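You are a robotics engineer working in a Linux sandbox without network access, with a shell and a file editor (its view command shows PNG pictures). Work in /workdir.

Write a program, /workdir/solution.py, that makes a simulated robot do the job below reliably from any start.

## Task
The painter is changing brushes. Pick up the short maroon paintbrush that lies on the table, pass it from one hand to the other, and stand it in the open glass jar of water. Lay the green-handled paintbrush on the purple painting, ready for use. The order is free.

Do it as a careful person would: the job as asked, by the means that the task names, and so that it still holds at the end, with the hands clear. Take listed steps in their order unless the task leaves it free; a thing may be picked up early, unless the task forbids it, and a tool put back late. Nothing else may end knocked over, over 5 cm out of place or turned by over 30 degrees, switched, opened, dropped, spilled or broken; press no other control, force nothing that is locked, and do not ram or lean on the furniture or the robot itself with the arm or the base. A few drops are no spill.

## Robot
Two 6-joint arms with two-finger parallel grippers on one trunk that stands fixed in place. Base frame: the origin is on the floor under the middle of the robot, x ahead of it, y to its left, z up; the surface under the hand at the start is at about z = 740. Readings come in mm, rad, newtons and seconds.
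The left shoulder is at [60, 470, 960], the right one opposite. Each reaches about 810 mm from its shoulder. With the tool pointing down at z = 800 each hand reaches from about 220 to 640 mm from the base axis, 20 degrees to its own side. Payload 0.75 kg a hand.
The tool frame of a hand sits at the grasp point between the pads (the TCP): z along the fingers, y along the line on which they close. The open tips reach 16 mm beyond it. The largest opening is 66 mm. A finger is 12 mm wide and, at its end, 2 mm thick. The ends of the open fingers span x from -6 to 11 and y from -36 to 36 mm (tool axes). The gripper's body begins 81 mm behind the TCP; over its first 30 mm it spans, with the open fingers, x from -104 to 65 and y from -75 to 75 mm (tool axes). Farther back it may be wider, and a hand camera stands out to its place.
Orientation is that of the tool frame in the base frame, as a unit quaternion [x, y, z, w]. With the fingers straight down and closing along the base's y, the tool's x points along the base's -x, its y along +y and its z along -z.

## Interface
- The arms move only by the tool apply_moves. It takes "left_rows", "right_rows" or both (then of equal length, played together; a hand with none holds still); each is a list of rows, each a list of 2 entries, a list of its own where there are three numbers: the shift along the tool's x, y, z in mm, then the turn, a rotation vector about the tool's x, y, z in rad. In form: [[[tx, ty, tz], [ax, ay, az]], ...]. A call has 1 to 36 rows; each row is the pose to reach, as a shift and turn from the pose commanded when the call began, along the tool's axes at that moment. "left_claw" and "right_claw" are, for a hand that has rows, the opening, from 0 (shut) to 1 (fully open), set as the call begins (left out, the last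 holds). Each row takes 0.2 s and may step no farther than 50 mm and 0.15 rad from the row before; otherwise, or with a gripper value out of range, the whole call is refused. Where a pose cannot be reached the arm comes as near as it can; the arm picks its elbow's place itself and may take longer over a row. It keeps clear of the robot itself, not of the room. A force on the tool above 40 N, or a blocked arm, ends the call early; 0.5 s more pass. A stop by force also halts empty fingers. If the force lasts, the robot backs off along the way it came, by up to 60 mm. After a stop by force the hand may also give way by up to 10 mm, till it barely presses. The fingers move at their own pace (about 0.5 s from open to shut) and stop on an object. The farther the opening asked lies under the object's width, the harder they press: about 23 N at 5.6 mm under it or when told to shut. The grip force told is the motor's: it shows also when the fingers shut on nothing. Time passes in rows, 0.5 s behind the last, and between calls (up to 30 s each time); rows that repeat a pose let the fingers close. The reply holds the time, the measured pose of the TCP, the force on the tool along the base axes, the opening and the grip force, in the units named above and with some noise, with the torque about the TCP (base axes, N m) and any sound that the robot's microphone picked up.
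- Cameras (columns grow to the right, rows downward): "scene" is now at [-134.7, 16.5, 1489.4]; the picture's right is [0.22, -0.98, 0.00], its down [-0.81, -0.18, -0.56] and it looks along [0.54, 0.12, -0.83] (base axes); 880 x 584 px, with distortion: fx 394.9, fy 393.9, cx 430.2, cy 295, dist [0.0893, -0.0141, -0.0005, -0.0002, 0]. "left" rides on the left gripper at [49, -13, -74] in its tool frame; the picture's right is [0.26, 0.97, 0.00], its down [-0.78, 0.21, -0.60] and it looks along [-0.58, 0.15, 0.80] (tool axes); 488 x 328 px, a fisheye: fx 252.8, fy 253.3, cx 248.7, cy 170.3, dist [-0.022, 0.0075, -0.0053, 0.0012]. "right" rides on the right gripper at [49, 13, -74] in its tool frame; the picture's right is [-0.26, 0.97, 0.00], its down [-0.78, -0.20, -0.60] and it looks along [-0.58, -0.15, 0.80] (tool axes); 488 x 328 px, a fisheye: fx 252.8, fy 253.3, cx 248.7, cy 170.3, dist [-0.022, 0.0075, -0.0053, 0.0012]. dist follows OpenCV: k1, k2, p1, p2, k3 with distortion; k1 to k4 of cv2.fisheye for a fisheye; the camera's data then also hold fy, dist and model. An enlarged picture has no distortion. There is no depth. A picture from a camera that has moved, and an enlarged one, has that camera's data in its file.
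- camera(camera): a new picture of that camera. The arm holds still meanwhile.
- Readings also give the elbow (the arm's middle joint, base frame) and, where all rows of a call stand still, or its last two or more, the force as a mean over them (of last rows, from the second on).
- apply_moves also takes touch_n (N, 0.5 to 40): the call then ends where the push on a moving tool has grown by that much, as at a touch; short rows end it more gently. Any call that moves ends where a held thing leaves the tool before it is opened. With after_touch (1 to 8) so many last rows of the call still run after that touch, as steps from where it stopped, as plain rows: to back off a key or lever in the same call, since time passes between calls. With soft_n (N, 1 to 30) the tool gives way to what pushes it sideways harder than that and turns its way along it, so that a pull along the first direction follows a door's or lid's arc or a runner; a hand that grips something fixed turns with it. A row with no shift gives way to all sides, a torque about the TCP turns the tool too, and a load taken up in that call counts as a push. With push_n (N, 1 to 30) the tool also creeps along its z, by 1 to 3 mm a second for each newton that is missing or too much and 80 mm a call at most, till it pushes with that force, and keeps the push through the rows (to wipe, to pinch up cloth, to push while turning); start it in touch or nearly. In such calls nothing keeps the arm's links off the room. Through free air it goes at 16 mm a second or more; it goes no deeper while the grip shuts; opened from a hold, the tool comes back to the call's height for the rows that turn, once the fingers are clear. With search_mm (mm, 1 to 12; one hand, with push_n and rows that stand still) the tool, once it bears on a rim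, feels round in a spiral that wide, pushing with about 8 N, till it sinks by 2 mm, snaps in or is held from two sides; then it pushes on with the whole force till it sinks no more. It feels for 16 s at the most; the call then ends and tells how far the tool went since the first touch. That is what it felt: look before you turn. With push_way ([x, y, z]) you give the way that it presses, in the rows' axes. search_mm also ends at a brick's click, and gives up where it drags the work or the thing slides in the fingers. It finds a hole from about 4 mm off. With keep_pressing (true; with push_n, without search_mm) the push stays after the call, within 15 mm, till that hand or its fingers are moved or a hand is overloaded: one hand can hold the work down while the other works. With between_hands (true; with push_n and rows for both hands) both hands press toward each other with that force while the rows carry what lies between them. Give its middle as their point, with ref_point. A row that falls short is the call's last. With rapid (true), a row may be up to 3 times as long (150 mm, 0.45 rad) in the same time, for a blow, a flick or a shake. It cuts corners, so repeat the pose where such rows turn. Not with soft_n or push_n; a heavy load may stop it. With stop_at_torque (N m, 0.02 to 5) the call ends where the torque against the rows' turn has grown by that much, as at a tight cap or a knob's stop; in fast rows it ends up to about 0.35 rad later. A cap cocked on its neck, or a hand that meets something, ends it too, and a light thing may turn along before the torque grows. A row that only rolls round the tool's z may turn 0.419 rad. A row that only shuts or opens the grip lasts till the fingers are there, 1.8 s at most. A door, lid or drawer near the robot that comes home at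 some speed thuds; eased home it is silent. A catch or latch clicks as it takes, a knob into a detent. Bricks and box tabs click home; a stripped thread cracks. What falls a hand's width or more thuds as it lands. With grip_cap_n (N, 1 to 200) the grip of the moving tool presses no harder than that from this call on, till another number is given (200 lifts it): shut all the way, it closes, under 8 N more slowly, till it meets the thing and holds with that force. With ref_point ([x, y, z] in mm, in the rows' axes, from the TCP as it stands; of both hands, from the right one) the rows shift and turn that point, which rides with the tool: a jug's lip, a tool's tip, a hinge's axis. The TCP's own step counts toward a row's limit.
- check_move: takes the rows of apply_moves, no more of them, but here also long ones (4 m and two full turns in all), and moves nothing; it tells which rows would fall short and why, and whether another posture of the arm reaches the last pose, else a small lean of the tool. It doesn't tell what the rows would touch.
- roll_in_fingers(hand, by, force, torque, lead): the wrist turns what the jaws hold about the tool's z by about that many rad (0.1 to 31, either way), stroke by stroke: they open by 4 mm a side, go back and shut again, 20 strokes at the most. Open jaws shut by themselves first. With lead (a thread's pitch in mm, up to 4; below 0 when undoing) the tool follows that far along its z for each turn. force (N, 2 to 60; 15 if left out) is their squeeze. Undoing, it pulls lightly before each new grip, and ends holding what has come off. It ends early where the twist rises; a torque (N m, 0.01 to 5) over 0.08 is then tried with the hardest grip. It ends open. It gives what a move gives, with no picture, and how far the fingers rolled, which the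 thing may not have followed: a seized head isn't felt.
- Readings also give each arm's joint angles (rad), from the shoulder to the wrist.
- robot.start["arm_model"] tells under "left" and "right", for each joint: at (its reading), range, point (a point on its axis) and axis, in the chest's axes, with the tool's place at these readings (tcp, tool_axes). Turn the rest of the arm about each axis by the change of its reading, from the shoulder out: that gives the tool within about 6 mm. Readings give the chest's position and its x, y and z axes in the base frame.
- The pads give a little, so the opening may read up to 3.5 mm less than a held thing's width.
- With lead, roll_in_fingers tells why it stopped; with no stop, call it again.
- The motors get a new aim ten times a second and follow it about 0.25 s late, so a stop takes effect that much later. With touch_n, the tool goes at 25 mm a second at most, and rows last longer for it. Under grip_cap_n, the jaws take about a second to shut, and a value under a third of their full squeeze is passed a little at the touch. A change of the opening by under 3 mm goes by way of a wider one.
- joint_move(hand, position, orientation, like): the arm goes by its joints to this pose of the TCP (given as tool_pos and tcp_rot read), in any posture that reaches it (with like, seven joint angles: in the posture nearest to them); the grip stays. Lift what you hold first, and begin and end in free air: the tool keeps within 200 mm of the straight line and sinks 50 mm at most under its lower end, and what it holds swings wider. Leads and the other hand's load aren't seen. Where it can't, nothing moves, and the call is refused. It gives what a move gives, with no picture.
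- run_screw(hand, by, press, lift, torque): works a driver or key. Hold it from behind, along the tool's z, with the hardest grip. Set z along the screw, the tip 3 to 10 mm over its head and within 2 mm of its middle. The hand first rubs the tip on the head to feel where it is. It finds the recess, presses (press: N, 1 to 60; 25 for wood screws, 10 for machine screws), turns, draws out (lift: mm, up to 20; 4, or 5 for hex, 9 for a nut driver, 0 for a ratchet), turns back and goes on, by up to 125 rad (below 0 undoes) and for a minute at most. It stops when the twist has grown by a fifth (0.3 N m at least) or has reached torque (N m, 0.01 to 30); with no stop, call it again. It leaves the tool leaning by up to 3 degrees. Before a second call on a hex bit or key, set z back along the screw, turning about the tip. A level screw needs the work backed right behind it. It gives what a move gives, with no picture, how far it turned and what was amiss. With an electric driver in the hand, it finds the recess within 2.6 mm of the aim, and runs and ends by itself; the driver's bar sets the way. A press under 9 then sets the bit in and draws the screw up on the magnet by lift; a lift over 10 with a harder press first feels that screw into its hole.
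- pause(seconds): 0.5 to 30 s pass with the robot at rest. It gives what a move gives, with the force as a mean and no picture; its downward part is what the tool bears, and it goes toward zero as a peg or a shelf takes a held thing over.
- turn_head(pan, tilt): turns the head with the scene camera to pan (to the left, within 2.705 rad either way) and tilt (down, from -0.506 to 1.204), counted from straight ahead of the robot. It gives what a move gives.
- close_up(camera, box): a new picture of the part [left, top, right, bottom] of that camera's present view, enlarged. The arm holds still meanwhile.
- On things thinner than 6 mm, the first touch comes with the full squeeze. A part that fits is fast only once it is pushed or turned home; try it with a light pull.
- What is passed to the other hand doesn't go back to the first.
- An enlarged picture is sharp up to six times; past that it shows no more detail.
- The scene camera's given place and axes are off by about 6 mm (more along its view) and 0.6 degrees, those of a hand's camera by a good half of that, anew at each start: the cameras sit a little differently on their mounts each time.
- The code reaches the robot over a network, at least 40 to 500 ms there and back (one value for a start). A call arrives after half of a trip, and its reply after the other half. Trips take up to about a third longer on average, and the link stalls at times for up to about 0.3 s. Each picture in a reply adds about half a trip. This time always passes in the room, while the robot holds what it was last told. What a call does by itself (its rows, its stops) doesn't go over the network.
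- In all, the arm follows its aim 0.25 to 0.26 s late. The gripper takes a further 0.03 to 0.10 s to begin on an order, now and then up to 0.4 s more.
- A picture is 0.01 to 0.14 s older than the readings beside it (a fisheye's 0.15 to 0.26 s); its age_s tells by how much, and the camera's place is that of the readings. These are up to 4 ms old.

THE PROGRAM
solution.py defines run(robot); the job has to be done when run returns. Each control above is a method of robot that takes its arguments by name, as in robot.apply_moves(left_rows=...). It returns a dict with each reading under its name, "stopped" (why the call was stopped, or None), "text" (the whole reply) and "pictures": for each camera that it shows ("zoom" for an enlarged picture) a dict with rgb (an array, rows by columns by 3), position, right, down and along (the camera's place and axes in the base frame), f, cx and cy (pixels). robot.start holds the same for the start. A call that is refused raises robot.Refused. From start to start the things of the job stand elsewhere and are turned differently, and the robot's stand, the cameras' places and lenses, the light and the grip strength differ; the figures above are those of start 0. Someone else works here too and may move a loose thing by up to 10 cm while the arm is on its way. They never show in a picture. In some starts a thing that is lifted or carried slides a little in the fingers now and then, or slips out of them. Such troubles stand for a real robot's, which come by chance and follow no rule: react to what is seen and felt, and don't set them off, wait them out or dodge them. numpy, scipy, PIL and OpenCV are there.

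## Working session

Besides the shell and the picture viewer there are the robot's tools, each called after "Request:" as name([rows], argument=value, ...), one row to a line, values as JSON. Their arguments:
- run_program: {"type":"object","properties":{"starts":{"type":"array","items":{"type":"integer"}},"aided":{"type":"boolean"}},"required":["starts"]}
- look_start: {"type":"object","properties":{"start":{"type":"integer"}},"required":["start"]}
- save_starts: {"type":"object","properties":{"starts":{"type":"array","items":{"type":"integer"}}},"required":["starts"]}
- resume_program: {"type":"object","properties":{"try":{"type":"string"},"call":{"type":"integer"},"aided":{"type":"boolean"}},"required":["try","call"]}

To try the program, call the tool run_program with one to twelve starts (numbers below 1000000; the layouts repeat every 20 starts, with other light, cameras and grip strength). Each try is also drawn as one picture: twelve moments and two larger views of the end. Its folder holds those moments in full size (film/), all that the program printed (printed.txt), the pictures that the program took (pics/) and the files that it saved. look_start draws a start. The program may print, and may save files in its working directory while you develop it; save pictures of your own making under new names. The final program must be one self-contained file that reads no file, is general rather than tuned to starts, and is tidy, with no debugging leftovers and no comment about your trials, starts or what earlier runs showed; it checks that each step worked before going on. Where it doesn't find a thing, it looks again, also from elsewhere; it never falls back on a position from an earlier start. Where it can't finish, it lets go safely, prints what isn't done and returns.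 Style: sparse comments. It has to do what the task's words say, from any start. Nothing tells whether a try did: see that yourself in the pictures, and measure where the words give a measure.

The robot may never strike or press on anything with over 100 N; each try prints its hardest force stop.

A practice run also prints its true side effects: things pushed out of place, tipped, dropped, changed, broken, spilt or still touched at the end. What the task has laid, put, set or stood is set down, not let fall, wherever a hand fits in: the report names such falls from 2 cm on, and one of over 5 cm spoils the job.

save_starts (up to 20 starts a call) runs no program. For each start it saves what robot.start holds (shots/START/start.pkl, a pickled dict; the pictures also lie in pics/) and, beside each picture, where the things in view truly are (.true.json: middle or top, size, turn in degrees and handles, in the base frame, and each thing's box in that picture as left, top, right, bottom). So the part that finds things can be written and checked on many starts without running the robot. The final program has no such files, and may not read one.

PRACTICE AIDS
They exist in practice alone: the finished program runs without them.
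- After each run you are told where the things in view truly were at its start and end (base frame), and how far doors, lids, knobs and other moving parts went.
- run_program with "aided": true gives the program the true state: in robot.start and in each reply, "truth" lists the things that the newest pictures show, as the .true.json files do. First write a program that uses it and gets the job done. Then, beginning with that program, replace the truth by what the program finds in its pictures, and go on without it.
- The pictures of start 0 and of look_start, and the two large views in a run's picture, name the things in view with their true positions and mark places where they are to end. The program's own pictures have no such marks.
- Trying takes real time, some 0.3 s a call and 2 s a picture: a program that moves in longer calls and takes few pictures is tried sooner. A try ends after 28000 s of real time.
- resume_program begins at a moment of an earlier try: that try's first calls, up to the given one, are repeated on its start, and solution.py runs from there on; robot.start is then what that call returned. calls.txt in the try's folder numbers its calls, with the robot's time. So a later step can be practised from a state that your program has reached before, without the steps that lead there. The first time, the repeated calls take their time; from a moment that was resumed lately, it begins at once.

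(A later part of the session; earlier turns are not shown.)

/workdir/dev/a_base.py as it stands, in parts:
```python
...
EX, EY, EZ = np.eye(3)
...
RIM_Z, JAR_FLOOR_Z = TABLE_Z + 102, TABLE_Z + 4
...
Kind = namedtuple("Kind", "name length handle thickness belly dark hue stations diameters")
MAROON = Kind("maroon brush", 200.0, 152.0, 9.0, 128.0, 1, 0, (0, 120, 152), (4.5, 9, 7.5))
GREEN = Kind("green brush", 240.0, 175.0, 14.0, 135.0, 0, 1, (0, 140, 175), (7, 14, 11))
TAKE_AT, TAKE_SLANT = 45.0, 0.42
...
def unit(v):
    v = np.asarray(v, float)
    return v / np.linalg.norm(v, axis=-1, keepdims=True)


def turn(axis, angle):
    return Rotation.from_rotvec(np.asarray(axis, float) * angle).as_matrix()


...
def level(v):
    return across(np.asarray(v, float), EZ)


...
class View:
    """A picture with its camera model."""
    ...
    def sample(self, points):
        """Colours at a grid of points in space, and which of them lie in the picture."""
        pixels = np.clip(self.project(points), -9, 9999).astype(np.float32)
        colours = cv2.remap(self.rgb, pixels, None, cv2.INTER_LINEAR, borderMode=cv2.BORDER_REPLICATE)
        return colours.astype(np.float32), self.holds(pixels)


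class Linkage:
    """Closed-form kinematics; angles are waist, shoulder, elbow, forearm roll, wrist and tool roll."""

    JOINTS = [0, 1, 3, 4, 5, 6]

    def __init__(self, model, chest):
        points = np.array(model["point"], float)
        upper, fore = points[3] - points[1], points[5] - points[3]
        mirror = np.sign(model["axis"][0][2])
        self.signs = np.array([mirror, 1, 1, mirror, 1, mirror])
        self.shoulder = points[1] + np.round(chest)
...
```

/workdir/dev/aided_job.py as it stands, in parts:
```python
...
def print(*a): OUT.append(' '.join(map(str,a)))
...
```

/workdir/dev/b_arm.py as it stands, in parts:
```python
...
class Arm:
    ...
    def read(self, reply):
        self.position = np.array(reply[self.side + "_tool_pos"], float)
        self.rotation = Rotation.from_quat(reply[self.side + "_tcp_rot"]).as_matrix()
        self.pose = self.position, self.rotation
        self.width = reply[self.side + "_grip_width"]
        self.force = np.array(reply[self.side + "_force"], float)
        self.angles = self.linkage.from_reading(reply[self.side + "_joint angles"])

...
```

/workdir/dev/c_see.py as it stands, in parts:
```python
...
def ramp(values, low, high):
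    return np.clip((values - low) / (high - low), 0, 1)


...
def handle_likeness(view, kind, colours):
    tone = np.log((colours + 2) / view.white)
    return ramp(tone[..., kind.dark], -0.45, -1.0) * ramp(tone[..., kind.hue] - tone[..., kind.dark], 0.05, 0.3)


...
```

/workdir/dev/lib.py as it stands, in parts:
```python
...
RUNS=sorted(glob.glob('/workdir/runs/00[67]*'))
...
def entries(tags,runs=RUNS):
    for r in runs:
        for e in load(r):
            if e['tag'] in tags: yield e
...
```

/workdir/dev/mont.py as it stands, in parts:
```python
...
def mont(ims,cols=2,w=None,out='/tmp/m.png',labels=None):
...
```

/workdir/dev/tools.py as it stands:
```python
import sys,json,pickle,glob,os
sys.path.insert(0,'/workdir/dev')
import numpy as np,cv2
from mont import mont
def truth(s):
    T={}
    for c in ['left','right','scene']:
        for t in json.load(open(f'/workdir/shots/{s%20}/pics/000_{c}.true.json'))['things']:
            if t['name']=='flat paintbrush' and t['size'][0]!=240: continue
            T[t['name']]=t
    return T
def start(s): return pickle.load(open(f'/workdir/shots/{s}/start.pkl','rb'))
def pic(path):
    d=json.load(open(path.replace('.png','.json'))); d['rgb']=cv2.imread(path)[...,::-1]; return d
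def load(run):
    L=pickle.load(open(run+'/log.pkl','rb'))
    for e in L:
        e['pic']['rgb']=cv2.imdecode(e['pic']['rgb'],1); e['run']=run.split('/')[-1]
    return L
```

View /tmp/m.png

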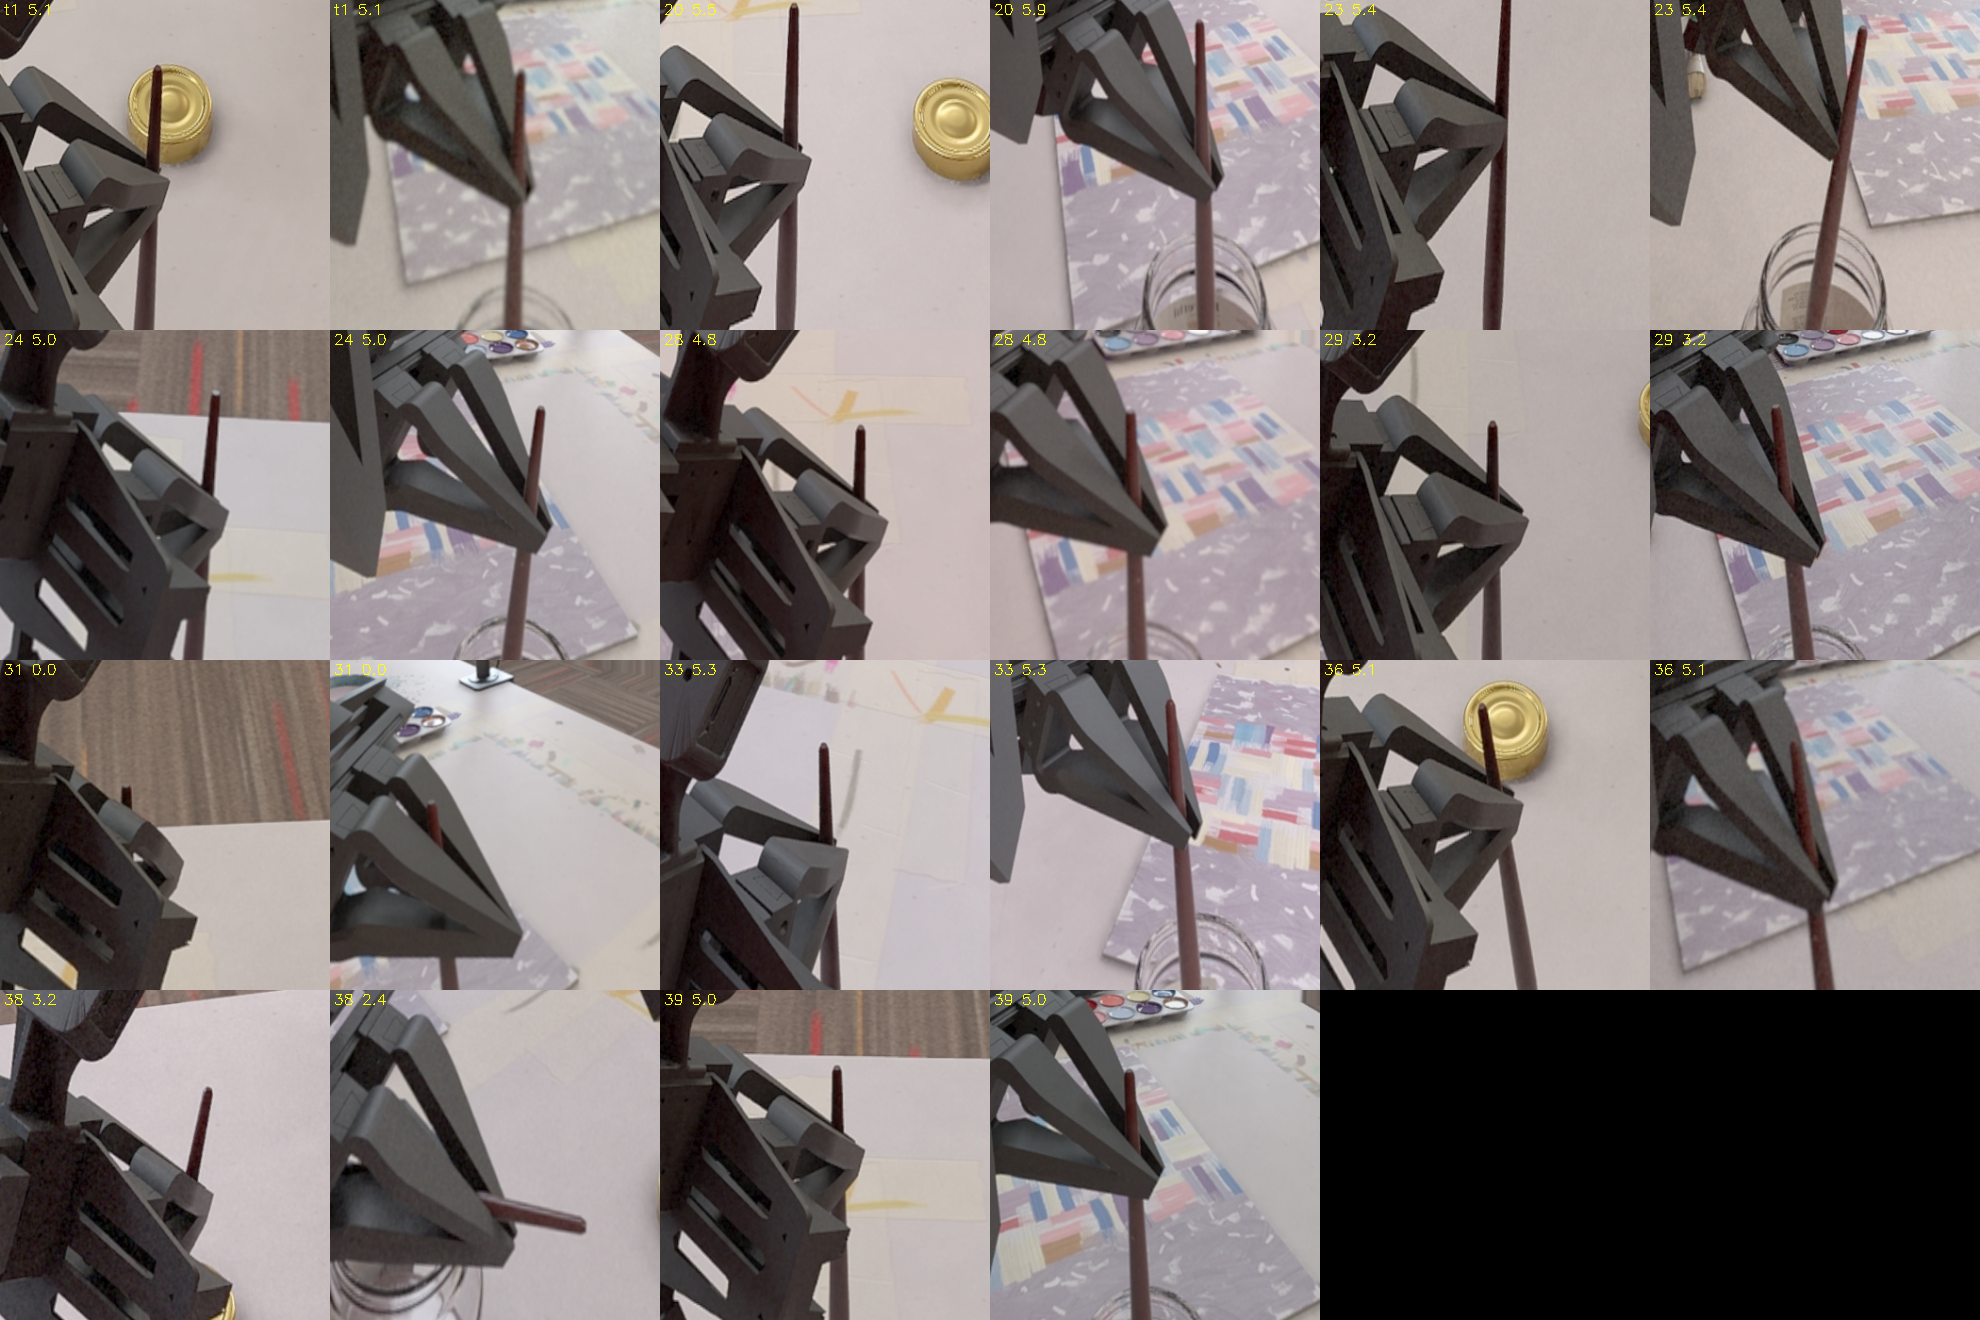

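```bash
cd /workdir; cat > /tmp/c.py <<'E'
exec(open('/workdir/dev/lib.py').read())
ims=[];lab=[]
for r in RUNS:
  for tag in ('tile','dip_scene','dip_hand'):
    es=list(entries([tag],[r]))
    e=es[0]; v=View(e['pic']); j=level(e['T']['glass jar']['centre'])+RIM_Z*EZ
    f=unit(level(j-v.origin)); n=np.cross(EZ,f); a=np.arange(-70,70,.5); b=np.arange(-60,110,.5)
    G=j-b[:,None,None]*f-a[:,None]*n
    ims.append((200*(v.sample(G)[0]/v.white)[...,::-1]).clip(0,255).astype(np.uint8)); lab.append(f"{r[-2:]}")
mont(ims,9,220,labels=lab)
E
python3 /tmp/c.py
```

```text
(no output)
```

View /tmp/m.png

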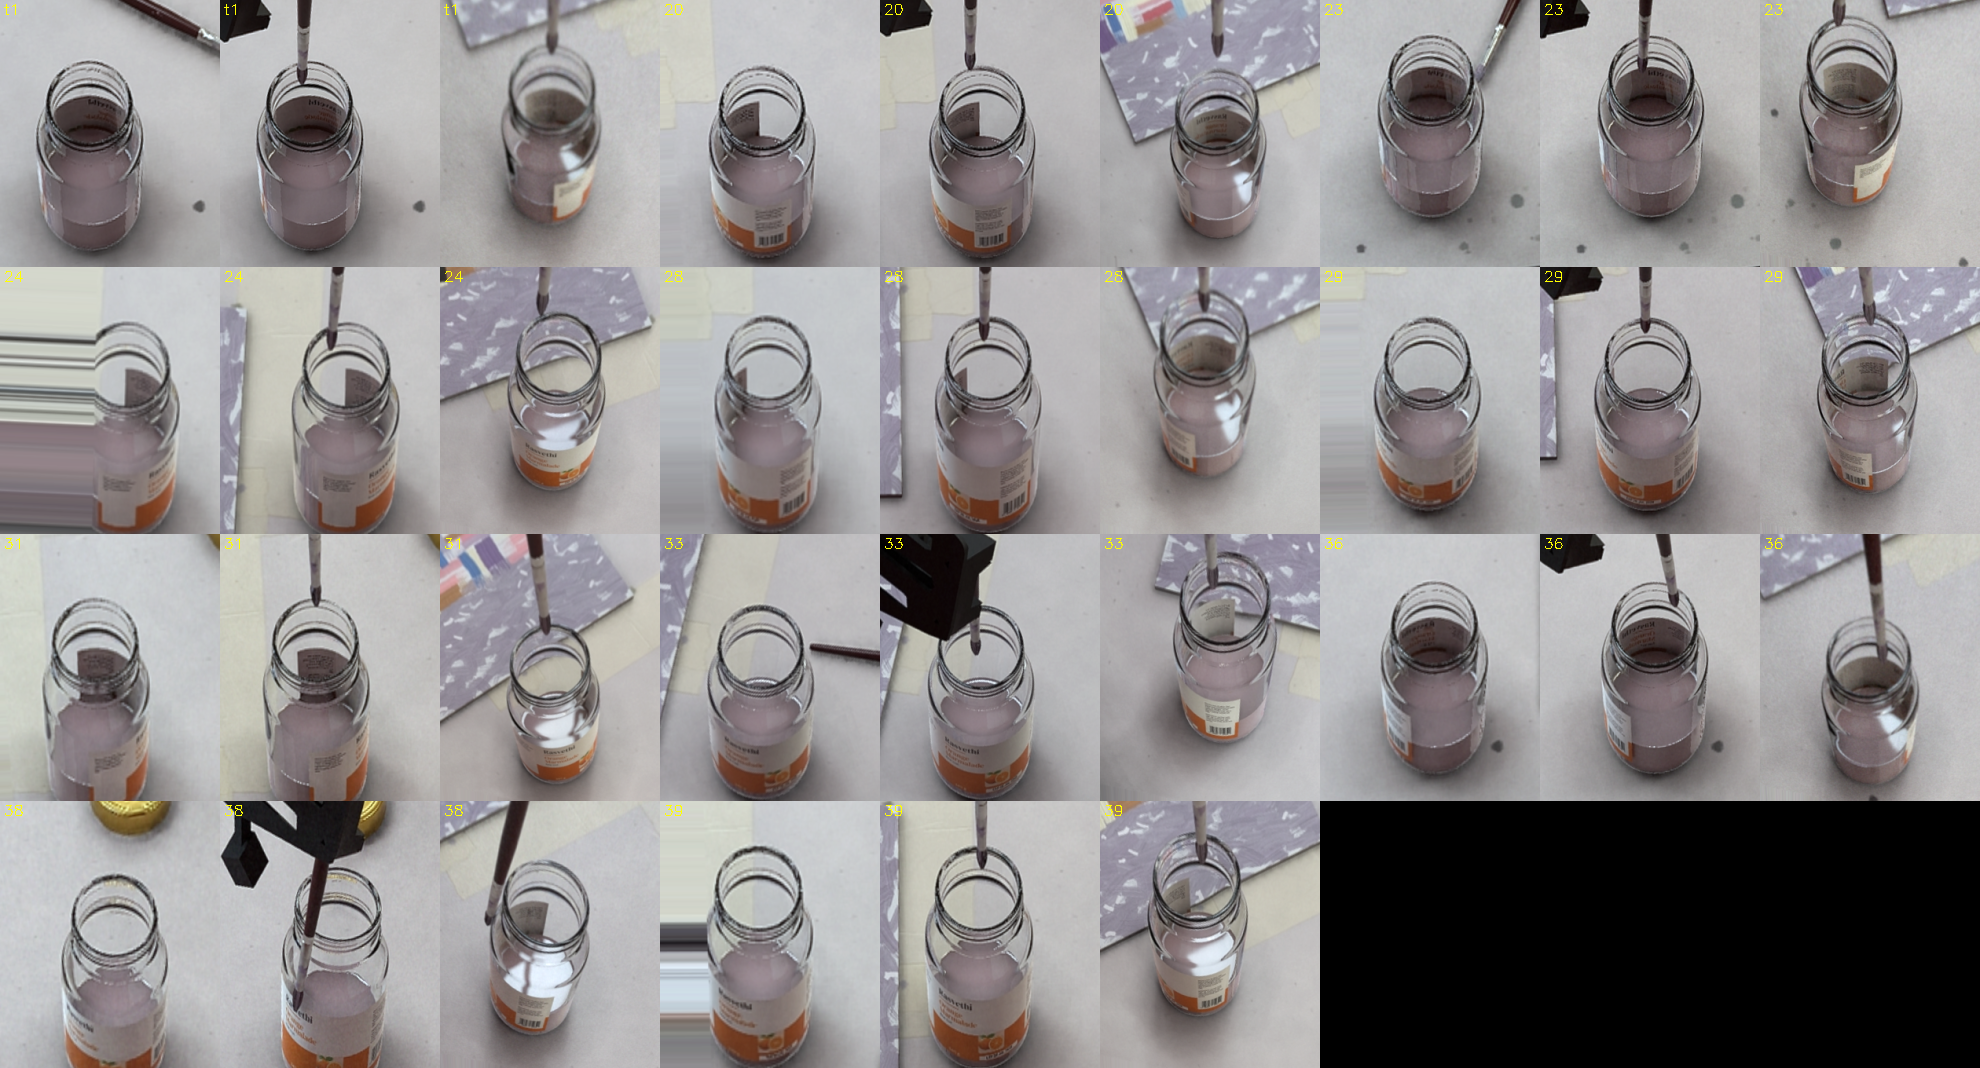

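```bash
cd /workdir; cat >> dev/c_see.py <<'E'


def plane(middle, half, spacing, height):
    """A level grid of points; rows run along y and columns along x."""
    xs, ys = (c + np.arange(-h, h + 0.1, spacing) for c, h in zip(middle[:2], np.broadcast_to(half, 2)))
    return np.dstack([*np.meshgrid(xs, ys), np.full((len(ys), len(xs)), height)])


def correlate(image, kernel):
    return cv2.filter2D(image.astype(np.float32), -1, kernel.astype(np.float32), borderType=cv2.BORDER_CONSTANT)


def ring_scores(view, grid, size):
    """For each point of a level grid of 1 mm, how well a thin dark circle round it shows."""
    colours, seen = view.sample(grid)
    tone = cv2.GaussianBlur(np.log(colours.max(2) / view.white.max() + 0.1), (0, 0), 0.8)
    xx, yy, xy = (cv2.Sobel(tone, -1, *order) / 4 for order in ((2, 0), (0, 2), (1, 1)))
    lines = (xx - yy + 2j * xy) * seen * (xx + yy > 0)
    lines /= np.abs(lines) + 0.03
    x, y, _ = plane((0, 0), 40, 1, 0).transpose(2, 0, 1)
    ring = np.exp(-(np.hypot(x, y) - size) ** 2)
    ring = ring / ring.sum() * np.exp(2j * np.arctan2(y, x))
    return correlate(lines.real, ring.real) + correlate(lines.imag, ring.imag)
E
cat > /tmp/a.py <<'E'
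exec(open('/workdir/dev/lib.py').read())
zs=np.arange(12,-104,-2.); rs=np.arange(21,39,1.)
ims=[]
for tag in ('dip_scene','dip_hand'):
  M=[]
  for r in RUNS:
    e=next(entries([tag],[r])); v=View(e['pic']); j=level(e['T']['glass jar']['centre'])
    G=plane(j,80,1,RIM_Z)
    best=max(((s.max(),R,G[np.unravel_index(s.argmax(),s.shape)]) for R in np.arange(24,29.6,.5) for s in [ring_scores(v,G,R)-0.5*ring_scores(v,G+6*EZ,R)]),key=lambda x:x[0])
    print(r[-2:],round(best[0],2),best[1],(best[2]-j)[:2],end=' | ')
    c=v.origin+(best[2]-v.origin)*26.5/best[1]
    M.append([[ring_scores(v,plane(c,42,1,c[2]+z),R)[42,42] for R in rs] for z in zs])
  print()
  M=np.mean(M,0); ims.append(cv2.resize(np.clip(M*500+60,0,255).astype(np.uint8),None,fx=12,fy=8,interpolation=cv2.INTER_NEAREST))
  from scipy.ndimage import maximum_filter
  print([(zs[i],rs[k],round(float(M[i,k]),2)) for i,k in np.argwhere((M==maximum_filter(M,3))&(M>0.08))].__repr__().replace('np.float64',''))
E
python3 /tmp/a.py
```

```text
t1 0.44 26.0 [-3. 14.] | 20 0.47 26.0 [-9.  6.] | 23 0.45 26.0 [10. -2.] | 24 0.56 26.5 [ -2. -10.] | 28 0.53 25.5 [1. 1.] | 29 0.52 26.0 [0. 2.] | 31 0.51 26.0 [-7. 10.] | 33 0.44 25.5 [-8. 12.] | 36 0.45 26.5 [ 2. -3.] | 38 0.33 26.5 [-10.  -2.] | 39 0.58 26.0 [4. 7.] | 
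[((4.0), (23.0), 0.18), ((0.0), (26.0), 0.48), ((-6.0), (31.0), 0.2), ((-10.0), (24.0), 0.28), ((-10.0), (30.0), 0.2), ((-14.0), (23.0), 0.3), ((-16.0), (28.0), 0.26), ((-16.0), (38.0), 0.08), ((-20.0), (27.0), 0.28), ((-32.0), (36.0), 0.3), ((-36.0), (31.0), 0.12), ((-42.0), (35.0), 0.17), ((-46.0), (38.0), 0.11), ((-60.0), (27.0), 0.1), ((-74.0), (35.0), 0.13), ((-78.0), (32.0), 0.13), ((-98.0), (38.0), 0.2), ((-100.0), (33.0), 0.1)]
t1 0.36 26.5 [2. 4.] | 20 0.4 25.5 [  1. -11.] | 23 0.45 27.5 [-5. 23.] | 24 0.57 25.5 [7. 1.] | 28 0.43 27.5 [ 4. 17.] | 29 0.45 26.5 [-2.  4.] | 31 0.39 24.0 [-10. -21.] | 33 0.53 28.0 [17. 12.] | 36 0.39 26.0 [ -7. -18.] | 38 0.39 27.0 [-6. -4.] | 39 0.47 26.5 [-3. 13.] | 
[((6.0), (21.0), 0.13), ((0.0), (27.0), 0.46), ((-6.0), (27.0), 0.33), ((-8.0), (21.0), 0.23), ((-10.0), (24.0), 0.28), ((-12.0), (22.0), 0.3), ((-20.0), (27.0), 0.27), ((-22.0), (21.0), 0.11), ((-26.0), (23.0), 0.12), ((-30.0), (35.0), 0.25), ((-38.0), (30.0), 0.14), ((-38.0), (35.0), 0.15), ((-42.0), (34.0), 0.14), ((-72.0), (33.0), 0.1), ((-74.0), (35.0), 0.11), ((-80.0), (33.0), 0.1), ((-90.0), (38.0), 0.11)]
```

```bash
cd /workdir; python3 - <<'E'
s=open('dev/a_base.py').read()
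s=s.replace('''

class Linkage:''','''

class Mosaic:
    """A wide picture, overlaid with enlarged parts of it."""

    def __init__(self, wide, parts):
        self.wide, self.parts, self.origin = wide, parts, wide.origin
        self.white = np.mean([part.white for part in parts], 0)

    def sample(self, points):
        colours, seen = self.wide.sample(points)
        for part in self.parts:
            sharp, inside = part.sample(points)
            colours[inside] = sharp[inside]
        return colours, seen


class Linkage:''')
s=s.replace('''200.0, 152.0, 9.0, 128.0, 1, 0, (0, 120, 152), (4.5, 9, 7.5))''','''200.0, 154.0, 9.0, 128.0, 1, 0, (0, 52, 100, 115, 128, 148), (4.2, 6.2, 8.1, 8.6, 8.5, 7.2))''')
s=s.replace('''240.0, 175.0, 14.0, 135.0, 0, 1, (0, 140, 175), (7, 14, 11))''','''240.0, 173.0, 14.0, 135.0, 0, 1, (0, 50, 120, 140, 173), (6.2, 9, 13.8, 14.3, 11.9))''')
open('dev/a_base.py','w').write(s)
E
cat >> dev/lib.py <<'E'
def survey(r):
    es=list(entries(['wide','tile'],[r])); return Mosaic(View(es[0]['pic']),[View(e['pic']) for e in es[1:]]),es[-1]
E
cat > /tmp/c.py <<'E'
exec(open('/workdir/dev/lib.py').read())
ims=[];lab=[]
for r in RUNS[::2]:
    v,e=survey(r); G=plane((450,60),(360,760),2,744)
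    c=v.sample(G)[0]; t=np.log((cv2.blur(c,(3,3))+2)/v.white)
    P=e['T']['painted canvas panel']; A=turn(EZ,np.radians(P['yaw']+90)).T
    q=v.sample(P['centre']+np.arange(-200,201,20)[:,None,None]*A[0]+np.arange(-100,100,2)[:,None]*A[1])[0].mean(1); q=np.log(q/v.white)
    print((100*(q[:,2]-q[:,1])).astype(int),(100*(q[:,0]-q[:,1])).astype(int)[2:6],(100*q[:,1]).astype(int)[2:6])
    pur=ramp(t[...,2]-t[...,1],.04,.1)*ramp(t[...,0]-t[...,1],0,.04)*ramp(t[...,1],-1.1,-.8)
    f=np.dstack([pur,handle_likeness(v,GREEN,c),handle_likeness(v,MAROON,c)])*255
    for x in ((200*c/v.white)[...,::-1],f): ims.append(np.ascontiguousarray(x.clip(0,255).astype(np.uint8).transpose(1,0,2)[::-1,::-1])); lab.append(r[-2:])
mont(ims,2,labels=lab)
E
python3 /tmp/c.py
```

```text
[-6 11 11 11 11 14 13  6  0 -1  6  8  5  0  9  9  9  9 -4 -3 -2] [3 3 2 2] [-28 -30 -28 -34]
[-7 -6 10 10 10 10 12 11  5  0  0  5  7  4 -1  9  9  8  8 -4 -3] [1 2 2 2] [-29 -27 -29 -27]
[-7 -6 11 10 10 10 14 11  5  1  3  7  6  3  5  9  9  8  9 -4 -3] [2 2 2 2] [-31 -25 -25 -28]
[-7  6 10 11 10 10 13  7  2  1  6  8  2  0  9  9  9  8  7 -4 -3] [2 3 3 3] [-29 -29 -29 -29]
[-6 -6 10 11 11 11 12 13  7  0 -2  6  9  5  0  9 10 10  9 -2 -3] [0 1 2 1] [-24 -27 -29 -27]
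[-6 10 11 11 11 11 12  8  1  0  7  9  2  0 10 11 10  9  9 -3 -2] [2 3 2 3] [-30 -30 -26 -28]
```

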